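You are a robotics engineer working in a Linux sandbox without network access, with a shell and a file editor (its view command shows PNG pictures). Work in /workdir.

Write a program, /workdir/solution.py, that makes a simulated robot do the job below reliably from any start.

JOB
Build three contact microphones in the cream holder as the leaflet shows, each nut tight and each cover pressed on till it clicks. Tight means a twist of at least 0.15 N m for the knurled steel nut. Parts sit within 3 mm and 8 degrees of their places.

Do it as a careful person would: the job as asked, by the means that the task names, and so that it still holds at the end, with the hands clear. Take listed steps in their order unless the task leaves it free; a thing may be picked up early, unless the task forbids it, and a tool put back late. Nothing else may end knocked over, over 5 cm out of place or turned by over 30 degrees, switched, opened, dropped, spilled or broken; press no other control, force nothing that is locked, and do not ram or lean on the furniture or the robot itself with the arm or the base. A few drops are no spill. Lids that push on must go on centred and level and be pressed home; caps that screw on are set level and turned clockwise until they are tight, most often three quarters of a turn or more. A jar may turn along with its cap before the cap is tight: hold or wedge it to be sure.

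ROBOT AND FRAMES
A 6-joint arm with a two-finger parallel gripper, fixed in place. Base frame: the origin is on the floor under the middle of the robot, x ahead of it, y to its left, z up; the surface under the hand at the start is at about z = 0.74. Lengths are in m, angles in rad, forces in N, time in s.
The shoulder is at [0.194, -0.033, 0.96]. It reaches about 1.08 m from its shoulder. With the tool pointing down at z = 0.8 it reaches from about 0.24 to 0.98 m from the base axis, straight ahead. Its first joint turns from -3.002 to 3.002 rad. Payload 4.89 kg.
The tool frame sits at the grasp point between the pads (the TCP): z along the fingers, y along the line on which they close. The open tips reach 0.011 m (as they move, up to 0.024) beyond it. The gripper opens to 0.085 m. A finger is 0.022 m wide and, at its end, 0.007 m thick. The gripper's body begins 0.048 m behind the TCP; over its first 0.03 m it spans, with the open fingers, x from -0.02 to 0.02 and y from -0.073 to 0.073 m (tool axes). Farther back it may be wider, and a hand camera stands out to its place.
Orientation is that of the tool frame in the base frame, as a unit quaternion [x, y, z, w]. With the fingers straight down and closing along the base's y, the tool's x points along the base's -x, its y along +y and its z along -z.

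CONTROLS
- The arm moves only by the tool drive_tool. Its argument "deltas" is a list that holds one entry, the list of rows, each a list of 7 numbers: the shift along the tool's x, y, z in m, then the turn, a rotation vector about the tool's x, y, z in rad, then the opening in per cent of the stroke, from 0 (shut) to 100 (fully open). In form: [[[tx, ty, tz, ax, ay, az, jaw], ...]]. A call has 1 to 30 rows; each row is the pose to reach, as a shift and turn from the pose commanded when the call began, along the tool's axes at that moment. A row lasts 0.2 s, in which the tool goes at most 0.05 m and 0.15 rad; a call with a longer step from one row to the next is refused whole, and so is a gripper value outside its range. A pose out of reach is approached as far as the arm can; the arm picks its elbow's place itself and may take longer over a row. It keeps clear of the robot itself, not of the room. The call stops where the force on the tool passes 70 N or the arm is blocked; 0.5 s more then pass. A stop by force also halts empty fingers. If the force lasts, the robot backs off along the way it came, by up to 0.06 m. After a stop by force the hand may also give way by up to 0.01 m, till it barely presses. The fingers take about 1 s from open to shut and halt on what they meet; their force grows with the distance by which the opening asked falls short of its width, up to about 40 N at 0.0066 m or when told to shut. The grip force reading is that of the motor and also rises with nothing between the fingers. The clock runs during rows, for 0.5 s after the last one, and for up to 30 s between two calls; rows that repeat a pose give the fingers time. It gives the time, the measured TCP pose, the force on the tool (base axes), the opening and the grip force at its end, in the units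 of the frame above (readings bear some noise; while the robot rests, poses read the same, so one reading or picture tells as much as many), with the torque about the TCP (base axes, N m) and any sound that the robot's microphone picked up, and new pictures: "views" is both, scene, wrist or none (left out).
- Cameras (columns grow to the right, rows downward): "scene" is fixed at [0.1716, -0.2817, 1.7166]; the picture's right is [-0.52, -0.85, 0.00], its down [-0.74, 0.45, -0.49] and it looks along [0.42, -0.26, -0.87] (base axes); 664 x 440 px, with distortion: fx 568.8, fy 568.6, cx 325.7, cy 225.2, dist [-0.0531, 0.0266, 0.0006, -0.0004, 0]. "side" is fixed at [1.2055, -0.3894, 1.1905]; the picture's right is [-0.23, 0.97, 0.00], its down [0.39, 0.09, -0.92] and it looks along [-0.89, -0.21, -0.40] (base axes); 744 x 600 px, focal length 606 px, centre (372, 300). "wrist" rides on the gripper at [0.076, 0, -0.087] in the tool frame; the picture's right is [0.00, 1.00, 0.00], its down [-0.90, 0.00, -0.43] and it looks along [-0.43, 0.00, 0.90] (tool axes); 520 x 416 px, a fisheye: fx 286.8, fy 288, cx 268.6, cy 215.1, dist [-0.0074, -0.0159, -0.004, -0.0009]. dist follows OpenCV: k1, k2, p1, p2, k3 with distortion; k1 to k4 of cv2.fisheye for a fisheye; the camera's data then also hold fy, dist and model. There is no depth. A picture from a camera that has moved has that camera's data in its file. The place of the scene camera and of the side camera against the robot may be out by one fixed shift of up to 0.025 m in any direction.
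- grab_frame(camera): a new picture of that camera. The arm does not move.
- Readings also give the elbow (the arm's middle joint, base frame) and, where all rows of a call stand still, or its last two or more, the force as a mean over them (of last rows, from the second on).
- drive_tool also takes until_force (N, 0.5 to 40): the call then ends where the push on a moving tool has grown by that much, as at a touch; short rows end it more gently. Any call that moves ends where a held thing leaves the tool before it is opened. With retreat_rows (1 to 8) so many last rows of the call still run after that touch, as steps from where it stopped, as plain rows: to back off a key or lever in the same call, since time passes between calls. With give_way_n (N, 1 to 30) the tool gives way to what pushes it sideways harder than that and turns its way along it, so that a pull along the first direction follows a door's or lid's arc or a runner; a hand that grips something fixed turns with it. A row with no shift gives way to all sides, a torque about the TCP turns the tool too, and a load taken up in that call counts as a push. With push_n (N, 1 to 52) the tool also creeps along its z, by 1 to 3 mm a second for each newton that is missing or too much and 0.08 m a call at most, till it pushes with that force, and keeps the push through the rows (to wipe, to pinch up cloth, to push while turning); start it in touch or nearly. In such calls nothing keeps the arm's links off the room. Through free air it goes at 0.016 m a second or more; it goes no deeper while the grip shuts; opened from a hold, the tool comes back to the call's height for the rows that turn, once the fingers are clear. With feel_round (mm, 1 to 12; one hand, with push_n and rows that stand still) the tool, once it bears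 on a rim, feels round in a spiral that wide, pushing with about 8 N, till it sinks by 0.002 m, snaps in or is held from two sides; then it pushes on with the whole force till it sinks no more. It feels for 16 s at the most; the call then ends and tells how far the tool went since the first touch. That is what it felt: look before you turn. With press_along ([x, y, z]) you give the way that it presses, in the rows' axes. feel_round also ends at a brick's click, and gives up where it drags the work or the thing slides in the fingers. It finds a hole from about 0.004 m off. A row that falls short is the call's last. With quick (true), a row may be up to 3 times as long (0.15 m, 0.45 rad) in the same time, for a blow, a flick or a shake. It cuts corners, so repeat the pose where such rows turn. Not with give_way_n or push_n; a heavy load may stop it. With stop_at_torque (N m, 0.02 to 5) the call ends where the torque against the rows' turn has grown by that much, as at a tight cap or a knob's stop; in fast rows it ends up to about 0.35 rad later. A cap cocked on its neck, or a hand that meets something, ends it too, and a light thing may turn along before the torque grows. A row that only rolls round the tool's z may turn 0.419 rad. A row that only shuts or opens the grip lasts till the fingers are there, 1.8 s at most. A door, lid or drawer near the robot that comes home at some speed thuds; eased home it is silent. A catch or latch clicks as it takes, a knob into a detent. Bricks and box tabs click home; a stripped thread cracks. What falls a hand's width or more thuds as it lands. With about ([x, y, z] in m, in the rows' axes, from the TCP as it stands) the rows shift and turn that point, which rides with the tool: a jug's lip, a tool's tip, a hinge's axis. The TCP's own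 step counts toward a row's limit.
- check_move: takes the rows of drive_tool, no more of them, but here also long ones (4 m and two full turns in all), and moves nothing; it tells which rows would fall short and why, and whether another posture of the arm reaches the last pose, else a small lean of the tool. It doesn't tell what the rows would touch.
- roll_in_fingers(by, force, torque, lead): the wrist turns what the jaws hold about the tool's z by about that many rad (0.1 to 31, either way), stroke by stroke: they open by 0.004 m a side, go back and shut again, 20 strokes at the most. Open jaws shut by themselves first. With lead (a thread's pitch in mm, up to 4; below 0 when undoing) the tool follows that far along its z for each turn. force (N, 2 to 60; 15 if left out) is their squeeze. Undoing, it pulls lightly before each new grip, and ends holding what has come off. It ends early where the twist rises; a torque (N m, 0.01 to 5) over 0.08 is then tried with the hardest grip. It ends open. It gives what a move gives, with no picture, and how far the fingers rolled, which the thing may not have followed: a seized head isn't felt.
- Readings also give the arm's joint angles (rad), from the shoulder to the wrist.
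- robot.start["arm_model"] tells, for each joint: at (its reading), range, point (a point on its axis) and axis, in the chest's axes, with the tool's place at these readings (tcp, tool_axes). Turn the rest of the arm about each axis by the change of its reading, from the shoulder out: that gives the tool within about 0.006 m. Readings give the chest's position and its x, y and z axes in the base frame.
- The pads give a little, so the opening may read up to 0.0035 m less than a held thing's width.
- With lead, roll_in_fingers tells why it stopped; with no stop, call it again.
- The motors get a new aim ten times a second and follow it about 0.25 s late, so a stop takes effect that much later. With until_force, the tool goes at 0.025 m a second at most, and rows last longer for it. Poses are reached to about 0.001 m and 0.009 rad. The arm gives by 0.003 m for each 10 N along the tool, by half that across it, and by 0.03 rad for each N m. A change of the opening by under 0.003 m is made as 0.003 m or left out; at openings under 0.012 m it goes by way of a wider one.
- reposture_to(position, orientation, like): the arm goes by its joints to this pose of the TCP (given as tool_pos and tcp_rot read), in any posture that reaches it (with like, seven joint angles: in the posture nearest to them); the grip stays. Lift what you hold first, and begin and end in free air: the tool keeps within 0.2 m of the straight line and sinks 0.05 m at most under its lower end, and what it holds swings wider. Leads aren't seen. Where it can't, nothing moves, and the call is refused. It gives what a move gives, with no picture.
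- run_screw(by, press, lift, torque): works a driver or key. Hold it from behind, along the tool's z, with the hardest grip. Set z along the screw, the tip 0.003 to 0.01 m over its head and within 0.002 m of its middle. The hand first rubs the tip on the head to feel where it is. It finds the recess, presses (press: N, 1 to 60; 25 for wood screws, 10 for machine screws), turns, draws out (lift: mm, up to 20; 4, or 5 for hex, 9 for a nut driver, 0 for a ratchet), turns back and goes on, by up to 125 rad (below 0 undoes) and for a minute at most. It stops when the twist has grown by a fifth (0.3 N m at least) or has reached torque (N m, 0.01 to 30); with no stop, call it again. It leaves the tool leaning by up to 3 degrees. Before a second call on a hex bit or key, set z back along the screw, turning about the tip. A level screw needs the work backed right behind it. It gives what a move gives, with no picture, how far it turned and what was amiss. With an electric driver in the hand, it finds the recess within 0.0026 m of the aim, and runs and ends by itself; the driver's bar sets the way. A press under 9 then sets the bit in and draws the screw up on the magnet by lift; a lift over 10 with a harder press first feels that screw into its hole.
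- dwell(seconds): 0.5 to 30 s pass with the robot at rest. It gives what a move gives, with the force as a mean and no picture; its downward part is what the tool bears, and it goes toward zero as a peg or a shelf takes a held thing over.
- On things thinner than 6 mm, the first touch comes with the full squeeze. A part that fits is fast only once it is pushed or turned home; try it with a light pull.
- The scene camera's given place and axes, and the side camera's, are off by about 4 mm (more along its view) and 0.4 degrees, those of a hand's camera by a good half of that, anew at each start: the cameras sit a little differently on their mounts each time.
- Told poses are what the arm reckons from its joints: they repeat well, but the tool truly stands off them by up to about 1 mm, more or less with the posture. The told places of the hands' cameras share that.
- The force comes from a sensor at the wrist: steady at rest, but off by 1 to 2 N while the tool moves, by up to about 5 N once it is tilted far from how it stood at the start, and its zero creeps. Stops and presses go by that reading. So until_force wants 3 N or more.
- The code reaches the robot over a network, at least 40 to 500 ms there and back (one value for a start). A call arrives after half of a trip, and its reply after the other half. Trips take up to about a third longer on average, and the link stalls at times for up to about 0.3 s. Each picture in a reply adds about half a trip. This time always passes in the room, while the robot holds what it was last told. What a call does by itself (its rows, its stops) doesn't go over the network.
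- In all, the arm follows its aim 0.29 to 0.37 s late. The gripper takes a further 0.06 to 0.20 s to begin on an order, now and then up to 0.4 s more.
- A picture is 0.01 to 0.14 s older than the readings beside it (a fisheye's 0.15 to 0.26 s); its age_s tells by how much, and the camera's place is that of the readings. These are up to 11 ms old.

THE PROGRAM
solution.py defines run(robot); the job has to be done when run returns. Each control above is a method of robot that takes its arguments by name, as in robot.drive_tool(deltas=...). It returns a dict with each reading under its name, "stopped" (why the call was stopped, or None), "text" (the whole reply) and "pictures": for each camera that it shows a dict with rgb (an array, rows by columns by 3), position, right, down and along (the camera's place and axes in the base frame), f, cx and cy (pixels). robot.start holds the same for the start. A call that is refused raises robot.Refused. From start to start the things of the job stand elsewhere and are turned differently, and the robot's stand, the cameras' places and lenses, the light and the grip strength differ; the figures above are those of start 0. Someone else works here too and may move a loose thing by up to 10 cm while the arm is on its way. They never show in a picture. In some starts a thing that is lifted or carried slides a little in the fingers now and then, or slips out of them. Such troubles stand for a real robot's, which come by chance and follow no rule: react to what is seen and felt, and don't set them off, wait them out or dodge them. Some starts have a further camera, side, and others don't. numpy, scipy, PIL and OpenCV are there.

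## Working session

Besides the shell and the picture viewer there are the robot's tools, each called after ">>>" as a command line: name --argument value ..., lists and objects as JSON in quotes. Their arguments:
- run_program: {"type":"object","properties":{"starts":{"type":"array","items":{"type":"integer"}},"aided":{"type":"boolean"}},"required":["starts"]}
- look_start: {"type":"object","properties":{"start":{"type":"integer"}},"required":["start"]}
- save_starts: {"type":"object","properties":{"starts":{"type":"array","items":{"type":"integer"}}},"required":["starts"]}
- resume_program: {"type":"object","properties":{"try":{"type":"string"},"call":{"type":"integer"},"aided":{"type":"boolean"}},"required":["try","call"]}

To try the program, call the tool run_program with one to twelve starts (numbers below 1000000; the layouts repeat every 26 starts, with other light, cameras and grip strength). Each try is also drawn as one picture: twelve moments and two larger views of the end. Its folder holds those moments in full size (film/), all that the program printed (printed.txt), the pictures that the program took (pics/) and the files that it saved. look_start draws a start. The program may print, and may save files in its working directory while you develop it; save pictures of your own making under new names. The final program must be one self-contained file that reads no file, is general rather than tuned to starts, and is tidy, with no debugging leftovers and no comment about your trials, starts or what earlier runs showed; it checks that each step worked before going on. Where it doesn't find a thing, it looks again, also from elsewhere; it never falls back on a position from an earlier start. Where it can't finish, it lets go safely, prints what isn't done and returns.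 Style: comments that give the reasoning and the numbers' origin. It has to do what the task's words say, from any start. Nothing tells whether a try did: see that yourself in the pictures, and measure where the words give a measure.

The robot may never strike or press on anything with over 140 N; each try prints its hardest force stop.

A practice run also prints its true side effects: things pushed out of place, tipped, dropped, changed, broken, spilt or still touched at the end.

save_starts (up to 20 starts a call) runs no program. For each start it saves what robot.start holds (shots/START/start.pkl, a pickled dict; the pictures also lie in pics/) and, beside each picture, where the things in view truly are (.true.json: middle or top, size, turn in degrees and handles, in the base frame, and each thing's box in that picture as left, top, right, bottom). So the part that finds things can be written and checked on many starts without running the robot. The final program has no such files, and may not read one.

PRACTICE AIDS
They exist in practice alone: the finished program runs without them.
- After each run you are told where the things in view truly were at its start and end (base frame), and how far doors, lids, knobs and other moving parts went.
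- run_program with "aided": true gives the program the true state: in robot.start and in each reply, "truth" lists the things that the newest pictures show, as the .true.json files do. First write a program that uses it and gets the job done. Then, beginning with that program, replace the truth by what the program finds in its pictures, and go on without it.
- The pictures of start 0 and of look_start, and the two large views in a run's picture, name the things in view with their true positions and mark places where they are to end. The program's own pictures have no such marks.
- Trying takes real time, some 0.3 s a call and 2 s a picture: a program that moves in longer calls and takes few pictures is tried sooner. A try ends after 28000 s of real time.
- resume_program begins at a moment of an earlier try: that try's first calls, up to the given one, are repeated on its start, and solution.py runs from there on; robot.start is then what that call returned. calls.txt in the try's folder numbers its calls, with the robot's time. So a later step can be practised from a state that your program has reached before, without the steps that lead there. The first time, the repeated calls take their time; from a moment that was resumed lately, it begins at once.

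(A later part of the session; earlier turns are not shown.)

>>> run_program --starts '[0,1,2,4,5,6,7,8,9,11,12,13]' --aided true

```text
start 0: the program ran to its end; ended at 67 s after 23 calls; force stops 0; side effects: none; picture: runs/010_start0/film.png
truly, at the start (base frame, m): microphone foot middle [0.493, -0.576, 0.764], turned 93.0 degrees; pink piezo washer middle [0.49, -0.638, 0.744], turned -24.0 degrees; brass weight middle [0.651, -0.581, 0.745], turned -177.0 degrees; microphone foot middle [0.553, -0.627, 0.764], turned 100.0 degrees; pink piezo washer middle [0.695, -0.62, 0.744], turned 63.0 degrees; purple weight middle [0.606, -0.546, 0.745], turned -93.0 degrees; microphone foot middle [0.656, -0.487, 0.764], turned 86.0 degrees; pink piezo washer middle [0.608, -0.648, 0.744], turned 113.0 degrees; black weight middle [0.349, -0.669, 0.745], turned 116.0 degrees; knurled steel nut middle [0.549, -0.555, 0.744], turned 160.0 degrees; red microphone cover middle [0.331, -0.587, 0.759], turned -56.0 degrees; knurled steel nut middle [0.606, -0.49, 0.744], turned -171.0 degrees; yellow microphone cover middle [0.336, -0.498, 0.759], turned -34.0 degrees; knurled steel nut middle [0.424, -0.571, 0.744], turned -146.0 degrees; blue microphone cover middle [0.423, -0.638, 0.759], turned -60.0 degrees; wooden tray middle [0.115, -0.636, 0.754], turned 180.0 degrees
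truly, at the end (base frame, m): microphone foot middle [0.493, -0.576, 0.764], turned 93.0 degrees; pink piezo washer middle [0.49, -0.638, 0.744], turned -24.0 degrees; brass weight middle [0.651, -0.581, 0.745], turned -177.0 degrees; microphone foot middle [0.553, -0.627, 0.764], turned 100.0 degrees; pink piezo washer middle [0.695, -0.62, 0.744], turned 63.0 degrees; purple weight middle [0.606, -0.546, 0.745], turned -93.0 degrees; microphone foot middle [0.656, -0.487, 0.764], turned 86.0 degrees; pink piezo washer middle [0.608, -0.648, 0.744], turned 113.0 degrees; black weight middle [0.349, -0.669, 0.745], turned 116.0 degrees; knurled steel nut middle [0.549, -0.555, 0.744], turned 160.0 degrees; red microphone cover middle [0.331, -0.587, 0.759], turned -56.0 degrees; knurled steel nut middle [0.606, -0.49, 0.744], turned -171.0 degrees; yellow microphone cover middle [0.336, -0.498, 0.759], turned -34.0 degrees; knurled steel nut middle [0.424, -0.571, 0.744], turned -146.0 degrees; blue microphone cover middle [0.423, -0.638, 0.759], turned -60.0 degrees; microphone leaflet middle [0.524, -0.923, 0.873], turned 170.0 degrees
852
survey 90 0 9.6 [ 0.5148 -0.5763  0.9384] [ 0.3 -0.2 -0.2] [-0.7, 0.1, -0.3] None 0.0852
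survey 90 0 11.7 [ 0.6845 -0.5765  0.9385] [ 0.  -0.4 -0.1] [0.4, 0.6, -0.3] None 0.0852
survey 90 15 13.3 [ 0.6842 -0.6939  0.9384] [-0.3 -0.  -0.1] [1.0, 1.3, -1.0] None 0.0852
survey 90 0 15.2 [ 0.5139 -0.7465  0.9391] [-0.6 -0.4  0.5] [0.7, 0.4, 0.0] None 0.0852
survey 90 0 17.1 [ 0.3442 -0.7461  0.9392] [-0.3  0.   0.6] [0.1, 0.0, -0.2] None 0.0852
0.9115698933601379 Holder(at=array([ 0.5055, -0.7515,  0.74  ]), yaw=np.float64(0.0))
cal 186 0 20.9 [ 0.5464 -0.7474  0.8602] [-0.2  0.   0.2] [0.5, 0.1, -0.6] None 0.0852
cal 121 3 23.8 [ 0.5237 -0.7823  0.8621] [ 0.1 -0.3  0.1] [0.5, 1.0, -0.5] None 0.0852
cal 56 0 26.9 [ 0.4822 -0.7858  0.86  ] [-0.  -0.2  0. ] [0.2, 0.6, -0.4] None 0.0852
cal -44 0 30.5 [ 0.4758 -0.7231  0.8601] [-0.2 -0.4  0.1] [-0.2, 0.3, -0.4] None 0.0852
Holder(at=array([ 0.5076, -0.7507,  0.7406]), yaw=np.float64(0.00028365243517102553)) [-0.0003  0.0002  0.0003 -0.0045  0.0001  0.0004] 0.8392857142857143
over 36.0 [ 0.4355 -0.7512  0.7812] [-0.1 -0.4  0.4] [0.3, 0.2, -0.2] None 0.0
touch 38.6 [ 0.4353 -0.7511  0.774 ] [-0.3 -0.3  0. ] [0.2, -0.3, 0.6] stopped in row 11: the force on the tool changed by as much as was asked; the commanded pose now lies on the row's line, as far along as the tool got 0.0
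press 40.1 [ 0.4353 -0.7511  0.774 ] [-0.3 -0.3  2. ] [0.0, 0.5, 3.8] None 0.0
0.7498650371037269 Holder(at=array([ 0.5076, -0.7508,  0.7399]), yaw=np.float64(-0.0002521974704855425)) [-0.0003 -0.      0.001  -0.0041 -0.      0.0009] 0.8373015873015873
15
close microphone foot 43.7 [ 0.4932 -0.5763  0.8392] [ 0.2 -0.3  0.2] [0.1, 0.7, -0.6] None 0.046
close pink piezo washer 45.6 [ 0.49   -0.6385  0.8387] [ 0.  -0.5 -0.3] [0.2, -0.5, 0.1] None 0.0372
close brass weight 49.7 [ 0.6512 -0.5813  0.8391] [ 0.2 -0.3  0.1] [0.1, 0.9, -0.1] None 0.0372
close purple weight 53.6 [ 0.6058 -0.5465  0.8385] [-0.2 -0.5 -0.5] [0.0, 0.4, -0.1] None 0.0372
close black weight 56.5 [ 0.349  -0.6696  0.8384] [ 0.  -0.6 -0.6] [0.1, 0.6, -0.3] None 0.0372
close knurled steel nut 59.1 [ 0.5495 -0.5551  0.8389] [ 0.5 -0.1 -0.1] [-0.5, 0.8, 0.2] None 0.0372
close red microphone cover 61.8 [ 0.3307 -0.5877  0.8396] [-0.3 -0.7  0.6] [-0.4, 0.6, -0.2] None 0.046
close yellow microphone cover 64.7 [ 0.3361 -0.4981  0.8388] [ 0.1 -0.1 -0.2] [0.3, 0.0, 0.4] None 0.046
close blue microphone cover 67.4 [ 0.423  -0.6385  0.839 ] [ 0.  -0.5  0. ] [-0.7, 0.4, 0.0] None 0.046

start 1: the program ran to its end; ended at 72 s after 24 calls; force stops 0; side effects: none; picture: runs/010_start1/film.png
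truly, at the start (base frame, m): microphone foot middle [0.506, -0.568, 0.764], turned 91.0 degrees; pink piezo washer middle [0.558, -0.618, 0.744], turned 44.0 degrees; brass weight middle [0.499, -0.644, 0.745], turned 103.0 degrees; microphone foot middle [0.43, -0.551, 0.764], turned -100.0 degrees; pink piezo washer middle [0.362, -0.562, 0.744], turned -88.0 degrees; purple weight middle [0.342, -0.622, 0.745], turned 98.0 degrees; microphone foot middle [0.584, -0.798, 0.764], turned 42.0 degrees; pink piezo washer middle [0.496, -0.718, 0.744], turned -165.0 degrees; black weight middle [0.195, -0.71, 0.745], turned 116.0 degrees; knurled steel nut middle [0.308, -0.712, 0.744], turned -102.0 degrees; red microphone cover middle [0.248, -0.716, 0.759], turned 127.0 degrees; knurled steel nut middle [0.553, -0.726, 0.744], turned 97.0 degrees; yellow microphone cover middle [0.403, -0.634, 0.759], turned 96.0 degrees; knurled steel nut middle [0.181, -0.781, 0.744], turned -44.0 degrees; blue microphone cover middle [0.251, -0.573, 0.759], turned 66.0 degrees; yellow guard cage middle [0.675, -0.606, 0.779], turned -180.0 degrees
truly, at the end (base frame, m): microphone foot middle [0.506, -0.568, 0.764], turned 91.0 degrees; pink piezo washer middle [0.558, -0.618, 0.744], turned 44.0 degrees; brass weight middle [0.499, -0.644, 0.745], turned 103.0 degrees; microphone foot middle [0.43, -0.551, 0.764], turned -100.0 degrees; pink piezo washer middle [0.362, -0.562, 0.744], turned -88.0 degrees; purple weight middle [0.342, -0.622, 0.745], turned 98.0 degrees; microphone foot middle [0.584, -0.798, 0.764], turned 42.0 degrees; pink piezo washer middle [0.496, -0.718, 0.744], turned -165.0 degrees; black weight middle [0.195, -0.71, 0.745], turned 116.0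 degrees; knurled steel nut middle [0.308, -0.712, 0.744], turned -102.0 degrees; red microphone cover middle [0.248, -0.716, 0.759], turned 127.0 degrees; knurled steel nut middle [0.553, -0.726, 0.744], turned 97.0 degrees; yellow microphone cover middle [0.403, -0.634, 0.759], turned 96.0 degrees; knurled steel nut middle [0.181, -0.781, 0.744], turned -44.0 degrees; blue microphone cover middle [0.251, -0.573, 0.759], turned 66.0 degrees; wooden tray middle [-0.035, -0.686, 0.754], turned 180.0 degrees
 None 0.0851
survey 90 0 9.9 [ 0.3555 -0.6184  0.9385] [ 0.  -0.3 -0.1] [-0.2, -0.3, 0.2] None 0.0851
survey 90 0 12.1 [ 0.5256 -0.6179  0.9383] [ 0.1  0.2 -0.3] [-0.3, -0.4, 0.1] None 0.0851
survey 90 6 14.2 [ 0.5251 -0.7674  0.94  ] [-0.4 -0.2 -0.2] [0.7, 0.3, 0.5] None 0.0851
survey 90 0 16.2 [ 0.3551 -0.7877  0.939 ] [-0.4  0.4  0.4] [0.7, 0.0, 0.5] None 0.0851
survey 90 0 18.3 [ 0.1853 -0.7877  0.9385] [-0.2  0.4 -0.1] [0.6, -0.2, 0.7] None 0.0851
0.9236770868301392 Holder(at=array([ 0.3555, -0.8025,  0.74  ]), yaw=np.float64(0.0))
cal 175 0 22.2 [ 0.3962 -0.8057  0.86  ] [-0.4  0.2  0. ] [-0.1, -0.1, 0.0] None 0.0851
cal 110 0 25.2 [ 0.369  -0.8408  0.8601] [-0.8  0.4  0.1] [0.8, 0.4, 0.2] None 0.0851
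cal 45 0 28.3 [ 0.3256 -0.8318  0.8603] [-0.8 -0.   0.3] [1.1, -0.1, 0.2] None 0.0851
cal -55 0 32.2 [ 0.3318 -0.7683  0.8596] [ 0.1  0.5 -0.4] [0.9, -0.7, 0.4] None 0.0851
Holder(at=array([ 0.358 , -0.8009,  0.7389]), yaw=np.float64(-0.0009319422695793212)) [ 0.0011 -0.0013  0.0035 -0.0041 -0.0038  0.0009] 0.8422619047619048
over 38.7 [ 0.2857 -0.8012  0.7795] [-0.3 -0.3  0.5] [0.8, -0.3, 0.7] None 0.0
touch 41.1 [ 0.2856 -0.8008  0.7739] [-0.4  0.1  0. ] [0.3, 0.1, 1.0] stopped in row 9: the force on the tool changed by as much as was asked; the commanded pose now lies on the row's line, as far along as the tool got 0.0
press 42.7 [ 0.2856 -0.8008  0.7738] [-0.4  0.1  1.9] [0.0, 1.2, 4.7] None 0.0
0.7497650371037269 Holder(at=array([ 0.358 , -0.8009,  0.7398]), yaw=np.float64(-0.0007137388282704426)) [ 0.0011 -0.001   0.0027 -0.0044 -0.0038  0.0006] 0.8412698412698413
15
close microphone foot 47.3 [ 0.506  -0.5676  0.8389] [ 0.   0.4 -0.1] [0.4, 0.0, 0.7] None 0.046
close pink piezo washer 51.1 [ 0.5576 -0.6181  0.8389] [-0.4 -0.1 -0.1] [0.5, 0.1, 0.6] None 0.0373
close brass weight 55.6 [ 0.4986 -0.6436  0.839 ] [-0.4  0.4  0. ] [0.3, -0.1, 1.1] None 0.0373
close purple weight 58.1 [ 0.3417 -0.6216  0.8391] [-0.3  0.4  0.1] [0.2, -0.3, 0.7] None 0.0373
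close black weight 61.4 [ 0.1953 -0.7101  0.8391] [ 0.3 -0.1  0.1] [0.3, -0.4, 0.1] None 0.0373
close knurled steel nut 63.6 [ 0.3085 -0.712   0.839 ] [0.5 0.  0. ] [0.1, -0.4, 0.8] None 0.0373
close red microphone cover 65.7 [ 0.2475 -0.7161  0.8388] [-0.5 -0.1 -0.2] [0.5, -0.3, 0.7] None 0.046
close yellow microphone cover 69.4 [ 0.4029 -0.6336  0.8387] [-0.1  0.4 -0.3] [0.5, -0.1, 0.6] None 0.046
close blue microphone cover 71.8 [ 0.2507 -0.5728  0.8393] [-0.3  0.2  0.3] [0.4, -0.1, 0.9] None 0.046

start 2: the program ran to its end; ended at 78 s after 24 calls; force stops 0; side effects: none; picture: runs/010_start2/film.png
truly, at the start (base frame, m): microphone foot middle [0.474, -0.611, 0.764], turned 153.0 degrees; pink piezo washer middle [0.28, -0.72, 0.744], turned 131.0 degrees; brass weight middle [0.187, -0.611, 0.745], turned 113.0 degrees; microphone foot middle [0.486, -0.702, 0.764], turned -128.0 degrees; pink piezo washer middle [0.559, -0.536, 0.744], turned -38.0 degrees; purple weight middle [0.623, -0.677, 0.745], turned -63.0 degrees; microphone foot middle [0.367, -0.701, 0.764], turned -61.0 degrees; pink piezo washer middle [0.337, -0.627, 0.744], turned -152.0 degrees; black weight middle [0.368, -0.537, 0.745], turned -102.0 degrees; knurled steel nut middle [0.235, -0.597, 0.744], turned 86.0 degrees; red microphone cover middle [0.241, -0.814, 0.759], turned 18.0 degrees; knurled steel nut middle [0.419, -0.614, 0.744], turned -92.0 degrees; yellow microphone cover middle [0.289, -0.608, 0.759], turned -1.0 degrees; knurled steel nut middle [0.447, -0.555, 0.744], turned -160.0 degrees; blue microphone cover middle [0.212, -0.693, 0.759], turned -74.0 degrees
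truly, at the end (base frame, m): microphone foot middle [0.474, -0.611, 0.764], turned 153.0 degrees; pink piezo washer middle [0.28, -0.72, 0.744], turned 131.0 degrees; brass weight middle [0.187, -0.611, 0.745], turned 113.0 degrees; microphone foot middle [0.486, -0.702, 0.764], turned -128.0 degrees; pink piezo washer middle [0.559, -0.536, 0.744], turned -38.0 degrees; purple weight middle [0.623, -0.677, 0.745], turned -63.0 degrees; microphone foot middle [0.367, -0.701, 0.764], turned -61.0 degrees; pink piezo washer middle [0.337, -0.627, 0.744], turned -152.0 degrees; black weight middle [0.368, -0.537, 0.745], turned -102.0 degrees; knurled steel nut middle [0.235, -0.597, 0.744], turned 86.0 degrees; red microphone cover middle [0.241, -0.814, 0.759], turned 18.0 degrees; knurled steel nut middle [0.419, -0.614, 0.744], turned -92.0 degrees; yellow microphone cover middle [0.289, -0.608, 0.759], turned -1.0 degrees; knurled steel nut middle [0.447, -0.555, 0.744], turned -160.0 degrees; blue microphone cover middle [0.212, -0.693, 0.759], turned -74.0 degrees; wooden tray middle [0.015, -0.686, 0.754], turned 180.0 degrees
rvey 90 0 10.4 [ 0.4034 -0.6176  0.9379] [-0.1  0.5 -0.7] [-0.5, 0.0, 0.3] None 0.0853
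survey 90 0 12.8 [ 0.5734 -0.6179  0.9384] [-0.1  0.2 -0.2] [-0.6, -0.1, 0.2] None 0.0853
survey 90 9 15.2 [ 0.5736 -0.7565  0.9401] [ 0.1  0.3 -0.1] [-0.5, 0.6, -0.3] None 0.0853
survey 90 0 17.6 [ 0.4034 -0.7878  0.9388] [-0.1  0.3  0.2] [0.0, 0.5, -0.3] None 0.0853
survey 90 0 20.0 [ 0.233  -0.7878  0.9385] [-0.5  0.3 -0.1] [0.2, 0.3, -0.3] None 0.0853
0.9490727782249451 Holder(at=array([ 0.4035, -0.7995,  0.74  ]), yaw=np.float64(0.0))
cal 178 0 24.2 [ 0.4446 -0.8005  0.8601] [-0.2  0.3  0.1] [-0.6, 0.1, 0.1] None 0.0853
cal 113 3 27.6 [ 0.4173 -0.8318  0.8618] [-0.2  0.3 -0.2] [0.1, 0.0, -0.1] None 0.0853
cal 48 0 30.9 [ 0.3756 -0.8304  0.86  ] [-0.4 -0.1  0. ] [-0.1, 0.1, -0.2] None 0.0853
cal -52 0 35.1 [ 0.3779 -0.7671  0.8603] [-0.  -0.   0.3] [-0.2, -0.4, -0.1] None 0.0853
Holder(at=array([ 0.4071, -0.8004,  0.7401]), yaw=np.float64(-0.0006720003328718211)) [-0.      0.0024 -0.003  -0.0016  0.006   0.005 ] 0.8452380952380952
over 42.2 [ 0.3349 -0.8006  0.7804] [-0.2 -0.2  0.2] [0.1, 0.0, 0.3] None 0.0
touch 45.1 [ 0.3351 -0.8007  0.7734] [ 0.  -0.3  0. ] [-0.2, -0.1, 1.3] stopped in row 11: the force on the tool changed by as much as was asked; the commanded pose now lies on the row's line, as far along as the tool got 0.0
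press 46.9 [ 0.3351 -0.8007  0.7733] [ 0.  -0.3  1.9] [-0.2, 1.5, 4.5] None 0.0
0.7492650371037268 Holder(at=array([ 0.4071, -0.8004,  0.7393]), yaw=np.float64(-0.0010665358797733303)) [-0.      0.002  -0.0022 -0.0014  0.0059  0.0054] 0.8452380952380952
15
close microphone foot 51.5 [ 0.474  -0.6106  0.8388] [ 0.   0.4 -0.2] [0.1, -0.1, 0.3] None 0.0459
close pink piezo washer 55.9 [ 0.2797 -0.7198  0.839 ] [-0.3  0.2  0. ] [0.1, 0.2, 0.5] None 0.0372
close brass weight 58.9 [ 0.1866 -0.6106  0.8389] [-0.4  0.4 -0.1] [-0.1, -0.3, 0.6] None 0.0372
close purple weight 62.9 [ 0.6232 -0.6767  0.8391] [0.2 0.3 0.1] [-0.4, -0.3, 0.2] None 0.0372
close black weight 66.3 [ 0.3676 -0.5367  0.8389] [-0.4  0.3 -0.1] [0.2, 0.2, 0.4] None 0.0372
close knurled steel nut 69.1 [ 0.2348 -0.5968  0.8389] [-0.2  0.2 -0.1] [-0.1, -0.7, 0.7] None 0.0372
close red microphone cover 72.1 [ 0.2404 -0.8137  0.8394] [-0.6  0.3  0.4] [-0.2, 0.0, 0.1] None 0.0459
close yellow microphone cover 75.1 [ 0.2886 -0.6078  0.8382] [-0.4  0.2 -0.8] [0.1, -0.5, 0.4] None 0.0459
close blue microphone cover 77.7 [ 0.2118 -0.6932  0.8394] [-0.2 -0.2  0.4] [0.3, 0.2, 0.8] None 0.0459

start 4: the program ran to its end; ended at 81 s after 23 calls; force stops 0; side effects: none; picture: runs/010_start4/film.png
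truly, at the start (base frame, m): microphone foot middle [0.525, -0.504, 0.764], turned -7.0 degrees; pink piezo washer middle [0.479, -0.624, 0.744], turned 32.0 degrees; brass weight middle [0.598, -0.629, 0.745], turned 82.0 degrees; microphone foot middle [0.555, -0.682, 0.764], turned -121.0 degrees; pink piezo washer middle [0.542, -0.584, 0.744], turned -22.0 degrees; purple weight middle [0.42, -0.564, 0.745], turned 129.0 degrees; microphone foot middle [0.423, -0.673, 0.764], turned -114.0 degrees; pink piezo washer middle [0.195, -0.718, 0.744], turned -39.0 degrees; black weight middle [0.338, -0.668, 0.745], turned 132.0 degrees; knurled steel nut middle [0.365, -0.596, 0.744], turned -50.0 degrees; red microphone cover middle [0.187, -0.646, 0.759], turned 111.0 degrees; knurled steel nut middle [0.239, -0.524, 0.744], turned -100.0 degrees; yellow microphone cover middle [0.184, -0.531, 0.759], turned 105.0 degrees; knurled steel nut middle [0.323, -0.524, 0.744], turned 94.0 degrees; blue microphone cover middle [0.248, -0.625, 0.759], turned 115.0 degrees; wooden tray middle [-0.035, -0.636, 0.754], turned 180.0 degrees
truly, at the end (base frame, m): microphone foot middle [0.525, -0.504, 0.764], turned -7.0 degrees; pink piezo washer middle [0.479, -0.624, 0.744], turned 32.0 degrees; brass weight middle [0.598, -0.629, 0.745], turned 82.0 degrees; microphone foot middle [0.555, -0.682, 0.764], turned -121.0 degrees; pink piezo washer middle [0.542, -0.584, 0.744], turned -22.0 degrees; purple weight middle [0.42, -0.564, 0.745], turned 129.0 degrees; microphone foot middle [0.423, -0.673, 0.764], turned -114.0 degrees; pink piezo washer middle [0.195, -0.718, 0.744], turned -39.0 degrees; black weight middle [0.338, -0.668, 0.745], turned 132.0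 degrees; knurled steel nut middle [0.365, -0.596, 0.744], turned -50.0 degrees; red microphone cover middle [0.187, -0.646, 0.759], turned 111.0 degrees; knurled steel nut middle [0.239, -0.524, 0.744], turned -100.0 degrees; yellow microphone cover middle [0.184, -0.531, 0.759], turned 105.0 degrees; knurled steel nut middle [0.323, -0.524, 0.744], turned 94.0 degrees; blue microphone cover middle [0.248, -0.625, 0.759], turned 115.0 degrees; wooden tray middle [-0.035, -0.636, 0.754], turned 180.0 degrees
yaw=np.float64(0.0))
survey 90 0 8.1 [ 0.1796 -0.5669  0.9392] [0.1 0.2 0.6] [-0.8, -0.9, -0.4] None 0.0851
survey 90 0 10.7 [ 0.3499 -0.5667  0.9388] [0.4 0.4 0.2] [-0.9, 0.1, 0.6] None 0.0851
survey 90 0 13.2 [ 0.5194 -0.5667  0.9387] [-0.1  0.4  0.1] [-0.4, -0.3, 0.2] None 0.0851
survey 90 0 15.8 [ 0.5191 -0.7367  0.9382] [-0.4  0.4 -0.4] [-0.1, -0.6, 0.2] None 0.0851
survey 90 0 18.5 [ 0.3495 -0.7371  0.9387] [0.  0.  0.1] [-0.7, -0.2, -0.1] None 0.0851
survey 90 0 21.2 [ 0.1797 -0.737   0.9382] [ 0.2  0.1 -0.4] [-0.4, -0.2, 0.1] None 0.0851
0.932917058467865 Holder(at=array([ 0.3555, -0.7515,  0.74  ]), yaw=np.float64(0.0))
cal 176 0 25.7 [ 0.3966 -0.754   0.86  ] [-0.1  0.   0. ] [-0.5, -0.4, 0.1] None 0.0851
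cal 111 0 29.3 [ 0.3707 -0.7898  0.8595] [ 0.1  0.1 -0.5] [-0.8, -0.2, -0.5] None 0.0851
cal 46 0 32.9 [ 0.3271 -0.7817  0.8597] [ 0.  -0.3 -0.3] [-0.6, -0.7, -0.3] None 0.0851
cal -54 0 37.2 [ 0.3313 -0.718   0.8594] [ 0.3  0.3 -0.6] [-1.0, -0.6, -0.4] None 0.0851
Holder(at=array([ 0.3573, -0.7514,  0.7405]), yaw=np.float64(-0.0008972041358778246)) [-0.0003 -0.0005 -0.0005 -0.0017 -0.0006  0.0058] 0.8492063492063492
over 44.6 [ 0.285  -0.7512  0.7811] [-0.3  0.1  0.4] [-0.9, 0.0, 0.9] None 0.0
touch 48.0 [ 0.2849 -0.7514  0.7738] [-0.4 -0.1  0. ] [-0.8, -0.2, 0.5] stopped in row 12: the force on the tool changed by as much as was asked; the commanded pose now lies on the row's line, as far along as the tool got 0.0
press 50.0 [ 0.2849 -0.7514  0.7738] [-0.4 -0.1  2. ] [-0.9, 0.8, 4.1] None 0.0
0.7496650371037269 Holder(at=array([ 0.3573, -0.7514,  0.7397]), yaw=np.float64(-0.0009167521915482417)) [-0.0003 -0.0008  0.0003 -0.0017 -0.0007  0.0058] 0.8472222222222222
15
close microphone foot 55.3 [ 0.5248 -0.503   0.8385] [-0.2  1.  -0.5] [0.1, -0.2, 0.2] None 0.0465
close pink piezo washer 58.8 [ 0.479  -0.6237  0.8387] [ 0.   0.3 -0.3] [-0.4, -0.5, -0.3] None 0.0373
close brass weight 63.1 [ 0.5982 -0.6284  0.8384] [ 0.2  0.6 -0.6] [-0.5, 0.2, 0.0] None 0.0373
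close purple weight 67.5 [ 0.4201 -0.5637  0.8386] [ 0.1  0.3 -0.4] [-0.1, 0.0, 0.7] None 0.0373
close black weight 71.7 [ 0.3378 -0.6675  0.8389] [-0.2  0.5 -0.1] [-0.6, -0.8, 0.3] None 0.0373
close knurled steel nut 74.5 [ 0.3647 -0.5957  0.8388] [-0.3  0.3 -0.2] [-0.2, -0.6, 0.1] None 0.0373
close red microphone cover 77.7 [ 0.187 -0.646  0.839] [0. 0. 0.] [-0.2, 0.0, 1.1] None 0.0465
close blue microphone cover 80.8 [ 0.2484 -0.6245  0.8391] [0.4 0.5 0.1] [-0.9, -0.2, 0.4] None 0.0465

start 5: the program ran to its end; ended at 77 s after 23 calls; force stops 0; side effects: none; picture: runs/010_start5/film.png
truly, at the start (base frame, m): microphone foot middle [0.512, -0.619, 0.764], turned 71.0 degrees; pink piezo washer middle [0.44, -0.55, 0.744], turned -128.0 degrees; brass weight middle [0.375, -0.684, 0.745], turned -149.0 degrees; microphone foot middle [0.251, -0.713, 0.764], turned -134.0 degrees; pink piezo washer middle [0.539, -0.719, 0.744], turned 19.0 degrees; purple weight middle [0.537, -0.555, 0.745], turned -63.0 degrees; microphone foot middle [0.45, -0.68, 0.764], turned -94.0 degrees; pink piezo washer middle [0.15, -0.744, 0.744], turned 104.0 degrees; black weight middle [0.459, -0.78, 0.745], turned 179.0 degrees; knurled steel nut middle [0.234, -0.544, 0.744], turned -34.0 degrees; red microphone cover middle [0.173, -0.675, 0.759], turned -95.0 degrees; knurled steel nut middle [0.112, -0.64, 0.744], turned -118.0 degrees; yellow microphone cover middle [0.319, -0.699, 0.759], turned -45.0 degrees; knurled steel nut middle [0.224, -0.592, 0.744], turned -155.0 degrees; blue microphone cover middle [0.113, -0.573, 0.759], turned -136.0 degrees; wooden tray middle [-0.085, -0.686, 0.754], turned 180.0 degrees
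truly, at the end (base frame, m): microphone foot middle [0.512, -0.619, 0.764], turned 71.0 degrees; pink piezo washer middle [0.44, -0.55, 0.744], turned -128.0 degrees; brass weight middle [0.375, -0.684, 0.745], turned -149.0 degrees; microphone foot middle [0.251, -0.713, 0.764], turned -134.0 degrees; pink piezo washer middle [0.539, -0.719, 0.744], turned 19.0 degrees; purple weight middle [0.537, -0.555, 0.745], turned -63.0 degrees; microphone foot middle [0.45, -0.68, 0.764], turned -94.0 degrees; pink piezo washer middle [0.15, -0.744, 0.744], turned 104.0 degrees; black weight middle [0.459, -0.78, 0.745], turned 179.0 degrees; knurled steel nut middle [0.234, -0.544, 0.744], turned -34.0 degrees; red microphone cover middle [0.173, -0.675, 0.759], turned -95.0 degrees; knurled steel nut middle [0.112, -0.64, 0.744], turned -118.0 degrees; yellow microphone cover middle [0.319, -0.699, 0.759], turned -45.0 degrees; knurled steel nut middle [0.224, -0.592, 0.744], turned -155.0 degrees; blue microphone cover middle [0.113, -0.573, 0.759], turned -136.0 degrees; wooden tray middle [-0.085, -0.686, 0.754], turned 180.0 degrees
start 0.0 [ 0.067  -0.5393  1.0494] [0. 0. 0.] [0.0, 0.0, 0.0] None 0.0851
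0.8504647016525269 Holder(at=array([ 0.3075, -0.7905,  0.74  ]), yaw=np.float64(0.0))
survey 90 0 7.8 [ 0.1372 -0.6056  0.9386] [-0.3  0.5  0. ] [-0.3, 0.3, 0.4] None 0.0851
survey 90 0 10.0 [ 0.3075 -0.6066  0.9382] [ 0.  -0.5 -0.4] [-0.8, 0.1, -0.1] None 0.0851
survey 90 0 12.1 [ 0.4777 -0.6064  0.9391] [ 0.2 -0.3  0.5] [-0.3, 0.2, 0.0] None 0.0851
survey 90 0 14.2 [ 0.4777 -0.7763  0.9385] [ 0.2 -0.2 -0.1] [0.2, 0.4, 0.0] None 0.0851
survey 90 0 16.4 [ 0.307  -0.7762  0.9382] [-0.5 -0.1 -0.4] [0.2, 0.0, -0.2] None 0.0851
survey 90 0 18.6 [ 0.1369 -0.776   0.9391] [-0.6  0.1  0.5] [0.3, 0.2, -0.2] None 0.0851
0.898536741733551 Holder(at=array([ 0.3045, -0.8025,  0.74  ]), yaw=np.float64(0.0))
cal 172 0 22.4 [ 0.3452 -0.8082  0.8598] [-0.2  0.1 -0.2] [-0.2, 0.2, 0.4] None 0.0851
cal 107 0 25.5 [ 0.3161 -0.8419  0.8603] [-0.4  0.1  0.3] [0.2, 0.2, 0.4] None 0.0851
cal 42 0 28.6 [ 0.274  -0.83    0.8604] [0.2 0.1 0.4] [0.1, 0.0, 0.3] None 0.0851
cal -58 0 32.5 [ 0.2825 -0.7673  0.8602] [-0.2  0.2  0.2] [-0.3, 0.0, -0.2] None 0.0851
Holder(at=array([ 0.3065, -0.8011,  0.7465]), yaw=np.float64(-0.001425014026114405)) [ 0.0001  0.0012 -0.0011 -0.0028  0.0029  0.003 ] 0.8859126984126984
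over 39.3 [ 0.2341 -0.8011  0.7868] [-0.4 -0.1  0.2] [-0.1, 0.3, 0.7] None 0.0
touch 42.5 [ 0.234  -0.8013  0.7748] [-0.5 -0.3  0.2] [0.2, 0.1, 1.3] None 0.0
press 44.1 [ 0.234  -0.8013  0.7748] [-0.5 -0.3  2.2] [0.1, 1.0, 4.6] None 0.0
0.7506650371037269 Holder(at=array([ 0.3065, -0.8011,  0.7407]), yaw=np.float64(-0.0013684546996951253)) [ 0.0001 -0.0013  0.0041 -0.003   0.0029  0.0029] 0.8849206349206349
15
close microphone foot 48.7 [ 0.5121 -0.6189  0.8389] [ 0.1  0.1 -0.1] [-0.2, 0.0, 0.1] None 0.046
close pink piezo washer 52.3 [ 0.4398 -0.5503  0.839 ] [-0.2 -0.3  0. ] [0.4, 0.1, 0.4] None 0.0372
close brass weight 57.4 [ 0.375  -0.6839  0.839 ] [0.  0.1 0. ] [0.1, 0.0, 0.1] None 0.0372
close purple weight 61.9 [ 0.5371 -0.5549  0.8389] [ 0.1  0.1 -0.1] [0.0, 0.1, 0.0] None 0.0372
close black weight 66.6 [ 0.4586 -0.7798  0.8394] [-0.4  0.2  0.4] [0.1, 0.4, 0.5] None 0.0372
close knurled steel nut 70.4 [ 0.234  -0.5443  0.8386] [ 0.  -0.3 -0.4] [0.2, 0.0, 0.6] None 0.0372
close red microphone cover 73.0 [ 0.173  -0.6757  0.8389] [ 0.  -0.7 -0.1] [-0.2, 0.1, 0.0] None 0.046
close blue microphone cover 77.1 [ 0.113  -0.5724  0.8387] [ 0.   0.6 -0.3] [-0.3, 0.3, 0.2] None 0.046

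start 6: the program ran to its end; ended at 71 s after 22 calls; force stops 0; side effects: none; picture: runs/010_start6/film.png
truly, at the start (base frame, m): microphone foot middle [0.624, -0.571, 0.764], turned 93.0 degrees; pink piezo washer middle [0.592, -0.69, 0.744], turned -87.0 degrees; brass weight middle [0.258, -0.645, 0.745], turned -67.0 degrees; microphone foot middle [0.645, -0.476, 0.764], turned -26.0 degrees; pink piezo washer middle [0.219, -0.5, 0.744], turned -129.0 degrees; purple weight middle [0.221, -0.699, 0.745], turned -148.0 degrees; microphone foot middle [0.532, -0.468, 0.764], turned -123.0 degrees; pink piezo washer middle [0.416, -0.609, 0.744], turned 164.0 degrees; black weight middle [0.292, -0.585, 0.745], turned 98.0 degrees; knurled steel nut middle [0.197, -0.607, 0.744], turned 45.0 degrees; red microphone cover middle [0.439, -0.553, 0.759], turned 155.0 degrees; knurled steel nut middle [0.351, -0.49, 0.744], turned 118.0 degrees; yellow microphone cover middle [0.359, -0.566, 0.759], turned -120.0 degrees; knurled steel nut middle [0.577, -0.735, 0.744], turned -75.0 degrees; blue microphone cover middle [0.437, -0.459, 0.759], turned -45.0 degrees; wooden tray middle [0.015, -0.586, 0.754], turned 180.0 degrees
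truly, at the end (base frame, m): microphone foot middle [0.624, -0.571, 0.764], turned 93.0 degrees; pink piezo washer middle [0.592, -0.69, 0.744], turned -87.0 degrees; brass weight middle [0.258, -0.645, 0.745], turned -67.0 degrees; microphone foot middle [0.645, -0.476, 0.764], turned -26.0 degrees; pink piezo washer middle [0.219, -0.5, 0.744], turned -129.0 degrees; purple weight middle [0.221, -0.699, 0.745], turned -148.0 degrees; microphone foot middle [0.532, -0.468, 0.764], turned -123.0 degrees; pink piezo washer middle [0.416, -0.609, 0.744], turned 164.0 degrees; black weight middle [0.292, -0.585, 0.745], turned 98.0 degrees; knurled steel nut middle [0.197, -0.607, 0.744], turned 45.0 degrees; red microphone cover middle [0.439, -0.553, 0.759], turned 155.0 degrees; knurled steel nut middle [0.351, -0.49, 0.744], turned 118.0 degrees; yellow microphone cover middle [0.359, -0.566, 0.759], turned -120.0 degrees; knurled steel nut middle [0.577, -0.735, 0.744], turned -75.0 degrees; blue microphone cover middle [0.437, -0.459, 0.759], turned -45.0 degrees; yellow guard cage middle [0.725, -0.506, 0.779], turned -180.0 degrees
0.74  ]), yaw=np.float64(0.0))
survey 90 0 8.0 [ 0.2485 -0.5102  0.9385] [ 0.  -0.1 -0.1] [0.2, -0.7, 0.3] None 0.0851
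survey 90 0 10.3 [ 0.4188 -0.5096  0.9386] [0.3 0.5 0. ] [-0.4, 0.0, 0.2] None 0.0851
survey 90 0 12.6 [ 0.5885 -0.51    0.9386] [0.  0.1 0. ] [0.2, -0.2, 0.0] None 0.0851
survey 90 0 14.9 [ 0.5877 -0.6795  0.9384] [-0.8  0.6 -0.2] [0.6, -0.2, 0.1] None 0.0851
survey 90 0 17.1 [ 0.4182 -0.6801  0.9384] [-0.3  0.  -0.2] [0.7, -0.7, -0.2] None 0.0851
survey 90 0 19.4 [ 0.2484 -0.6796  0.9385] [-0.1  0.5 -0.1] [0.7, -0.6, -0.2] None 0.0851
0.9229356646537781 Holder(at=array([ 0.4065, -0.7005,  0.74  ]), yaw=np.float64(0.0))
cal 181 0 23.5 [ 0.4478 -0.6991  0.8598] [ 0.   0.4 -0.2] [-0.2, -0.2, 0.1] None 0.0851
cal 116 0 26.7 [ 0.4244 -0.7371  0.86  ] [-0.4  0.4  0. ] [0.4, -0.3, -0.6] None 0.0851
cal 51 0 30.0 [ 0.3809 -0.7324  0.8603] [0.2 0.3 0.3] [0.5, -0.1, -0.4] None 0.0851
cal -49 0 34.1 [ 0.3795 -0.6694  0.8597] [ 0.2  0.1 -0.3] [-0.1, -0.4, 0.4] None 0.0851
Holder(at=array([ 0.4073, -0.7007,  0.7398]), yaw=np.float64(-0.00033697816639583346)) [-0.0007  0.0009  0.0004  0.0004 -0.0004  0.0058] 0.8928571428571429
over 39.8 [ 0.3356 -0.7003  0.7798] [ 0.3  0.4 -0.1] [0.3, 0.2, -0.2] None 0.0
touch 42.3 [ 0.3358 -0.7006  0.7741] [0.5 0.1 0. ] [0.5, 0.2, 0.6] stopped in row 9: the force on the tool changed by as much as was asked; the commanded pose now lies on the row's line, as far along as the tool got 0.0
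press 44.1 [ 0.3358 -0.7006  0.7741] [0.5 0.1 2. ] [0.1, 1.6, 5.0] None 0.0
0.7499650371037269 Holder(at=array([ 0.4073, -0.7007,  0.74  ]), yaw=np.float64(-0.0003446545825159537)) [-0.0007  0.001   0.0002  0.0004 -0.0004  0.0058] 0.8938492063492064
15
close microphone foot 49.2 [ 0.6241 -0.5708  0.8385] [ 0.1  0.2 -0.5] [0.0, -0.4, 0.0] None 0.0464
close pink piezo washer 52.8 [ 0.592  -0.6897  0.8386] [ 0.   0.3 -0.4] [0.1, 0.0, 0.4] None 0.0376
close brass weight 56.3 [ 0.2581 -0.6451  0.8389] [ 0.1 -0.1 -0.1] [0.3, 0.1, 0.5] None 0.0376
close purple weight 58.8 [ 0.221  -0.6988  0.8385] [ 0.   0.2 -0.5] [-0.2, 0.0, 0.4] None 0.0376
close black weight 61.9 [ 0.2925 -0.5849  0.8387] [ 0.5  0.1 -0.3] [-0.1, -0.5, 0.2] None 0.0376
close knurled steel nut 64.4 [ 0.1969 -0.6071  0.839 ] [-0.1 -0.1  0. ] [0.0, -0.2, 0.2] None 0.0376
close red microphone cover 67.9 [ 0.4394 -0.553   0.8383] [ 0.4  0.  -0.7] [0.5, -0.2, 0.3] None 0.0464
close blue microphone cover 70.8 [ 0.4372 -0.4584  0.8389] [ 0.2  0.6 -0.1] [-0.1, 0.1, 0.5] None 0.0464

start 7: the program ran to its end; ended at 79 s after 23 calls; force stops 0; side effects: none; picture: runs/010_start7/film.png
truly, at the start (base frame, m): microphone foot middle [0.698, -0.585, 0.764], turned 168.0 degrees; pink piezo washer middle [0.578, -0.642, 0.744], turned -99.0 degrees; brass weight middle [0.507, -0.679, 0.745], turned -179.0 degrees; microphone foot middle [0.582, -0.716, 0.764], turned -175.0 degrees; pink piezo washer middle [0.306, -0.597, 0.744], turned -66.0 degrees; purple weight middle [0.469, -0.736, 0.745], turned 114.0 degrees; microphone foot middle [0.694, -0.742, 0.764], turned -79.0 degrees; pink piezo washer middle [0.6, -0.583, 0.744], turned -70.0 degrees; black weight middle [0.69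, -0.528, 0.745], turned -141.0 degrees; knurled steel nut middle [0.417, -0.706, 0.744], turned 131.0 degrees; red microphone cover middle [0.27, -0.758, 0.759], turned -146.0 degrees; knurled steel nut middle [0.432, -0.647, 0.744], turned -54.0 degrees; yellow microphone cover middle [0.338, -0.692, 0.759], turned 70.0 degrees; knurled steel nut middle [0.363, -0.56, 0.744], turned -35.0 degrees; blue microphone cover middle [0.441, -0.586, 0.759], turned -57.0 degrees
truly, at the end (base frame, m): microphone foot middle [0.698, -0.585, 0.764], turned 168.0 degrees; pink piezo washer middle [0.578, -0.642, 0.744], turned -99.0 degrees; brass weight middle [0.507, -0.679, 0.745], turned -179.0 degrees; microphone foot middle [0.582, -0.716, 0.764], turned -175.0 degrees; pink piezo washer middle [0.306, -0.597, 0.744], turned -66.0 degrees; purple weight middle [0.469, -0.736, 0.745], turned 114.0 degrees; microphone foot middle [0.694, -0.742, 0.764], turned -79.0 degrees; pink piezo washer middle [0.6, -0.583, 0.744], turned -70.0 degrees; black weight middle [0.69, -0.528, 0.745], turned -141.0 degrees; knurled steel nut middle [0.417, -0.706, 0.744], turned 131.0 degrees; red microphone cover middle [0.27, -0.758, 0.759], turned -146.0 degrees; knurled steel nut middle [0.432, -0.647, 0.744], turned -54.0 degrees; yellow microphone cover middle [0.338, -0.692, 0.759], turned 70.0 degrees; knurled steel nut middle [0.363, -0.56, 0.744], turned -35.0 degrees; blue microphone cover middle [0.441, -0.586, 0.759], turned -57.0 degrees; yellow guard cage middle [0.775, -0.606, 0.779], turned -180.0 degrees
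3] None 0.0851
survey 90 0 10.4 [ 0.4637 -0.6152  0.939 ] [ 0.2 -0.1  0.4] [-0.7, -0.5, -0.4] None 0.0851
survey 90 0 12.7 [ 0.6335 -0.6147  0.9388] [-0.   0.4  0.2] [1.2, -0.3, -0.9] None 0.0851
survey 90 15 14.8 [ 0.6331 -0.7332  0.9388] [-0.4 -0.3  0.3] [0.1, -0.1, -1.5] None 0.0851
survey 90 0 17.1 [ 0.4628 -0.7847  0.9396] [-0.7  0.4  1. ] [0.4, 0.4, 0.2] None 0.0851
survey 90 0 19.4 [ 0.2934 -0.7854  0.9388] [-0.1 -0.3  0.2] [1.7, 0.1, -1.1] None 0.0851
0.9213041663169861 Holder(at=array([ 0.4545, -0.8025,  0.74  ]), yaw=np.float64(0.0))
cal 181 3 23.5 [ 0.4896 -0.8014  0.8624] [-0.4  0.4  0.4] [0.2, 0.1, 0.2] None 0.0851
cal 116 6 26.8 [ 0.4677 -0.8291  0.8639] [ 0.2 -0.1  0.2] [0.2, -0.4, -0.9] None 0.0851
cal 51 3 30.1 [ 0.4319 -0.8301  0.8623] [-0.4  0.   0.3] [0.4, 0.2, -0.9] None 0.0851
cal -49 0 34.2 [ 0.4276 -0.771   0.86  ] [0.3 0.4 0. ] [0.2, -0.4, -0.3] None 0.0851
Holder(at=array([ 0.4578, -0.8007,  0.7417]), yaw=np.float64(0.00205945587290659)) [ 0.0013 -0.0023  0.0025 -0.0016  0.0013 -0.0035] 0.8670634920634921
over 40.0 [ 0.386  -0.8006  0.7824] [0.2 0.2 0.6] [0.0, 0.1, -0.5] None 0.0
touch 43.1 [ 0.3864 -0.8008  0.7742] [0.6 0.  0. ] [0.2, 0.4, 0.7] stopped in row 11: the force on the tool changed by as much as was asked; the commanded pose now lies on the row's line, as far along as the tool got 0.0
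press 44.8 [ 0.3864 -0.8008  0.7742] [0.6 0.  2. ] [-0.3, 1.7, 4.1] None 0.0
0.7500650371037269 Holder(at=array([ 0.4578, -0.8007,  0.7401]), yaw=np.float64(0.0010410132999330154)) [ 0.0013 -0.0031  0.0039 -0.0018  0.0012 -0.0024] 0.8601190476190477
15
close microphone foot 49.9 [ 0.6982 -0.5846  0.8389] [ 0.2  0.4 -0.1] [0.4, 0.3, -0.2] None 0.0455
close pink piezo washer 52.6 [ 0.578  -0.6418  0.8386] [ 0.   0.2 -0.4] [0.2, -0.1, 0.1] None 0.0367
close brass weight 55.9 [ 0.5074 -0.6785  0.8385] [ 0.4  0.5 -0.5] [0.5, 0.0, 0.0] None 0.0367
close purple weight 60.0 [ 0.4688 -0.736   0.839 ] [-0.2  0.   0. ] [0.0, 0.5, -0.3] None 0.0367
close black weight 64.5 [ 0.69   -0.5277  0.8388] [ 0.   0.3 -0.2] [0.2, 0.4, 0.3] None 0.0367
close knurled steel nut 67.9 [ 0.4167 -0.7066  0.8385] [-0.3 -0.6 -0.5] [0.3, 0.7, 0.2] None 0.0367
close red microphone cover 71.0 [ 0.2698 -0.7579  0.8389] [-0.2  0.1 -0.1] [0.7, -0.4, 0.4] None 0.0455
close yellow microphone cover 74.9 [ 0.3379 -0.6916  0.8386] [-0.1  0.4 -0.4] [0.1, -0.3, -0.1] None 0.0455
close blue microphone cover 78.8 [ 0.4412 -0.5862  0.8389] [ 0.2 -0.2 -0.1] [1.0, 0.1, 0.0] None 0.0455

start 8: the program ran to its end; ended at 84 s after 23 calls; force stops 0; side effects: none; picture: runs/010_start8/film.png
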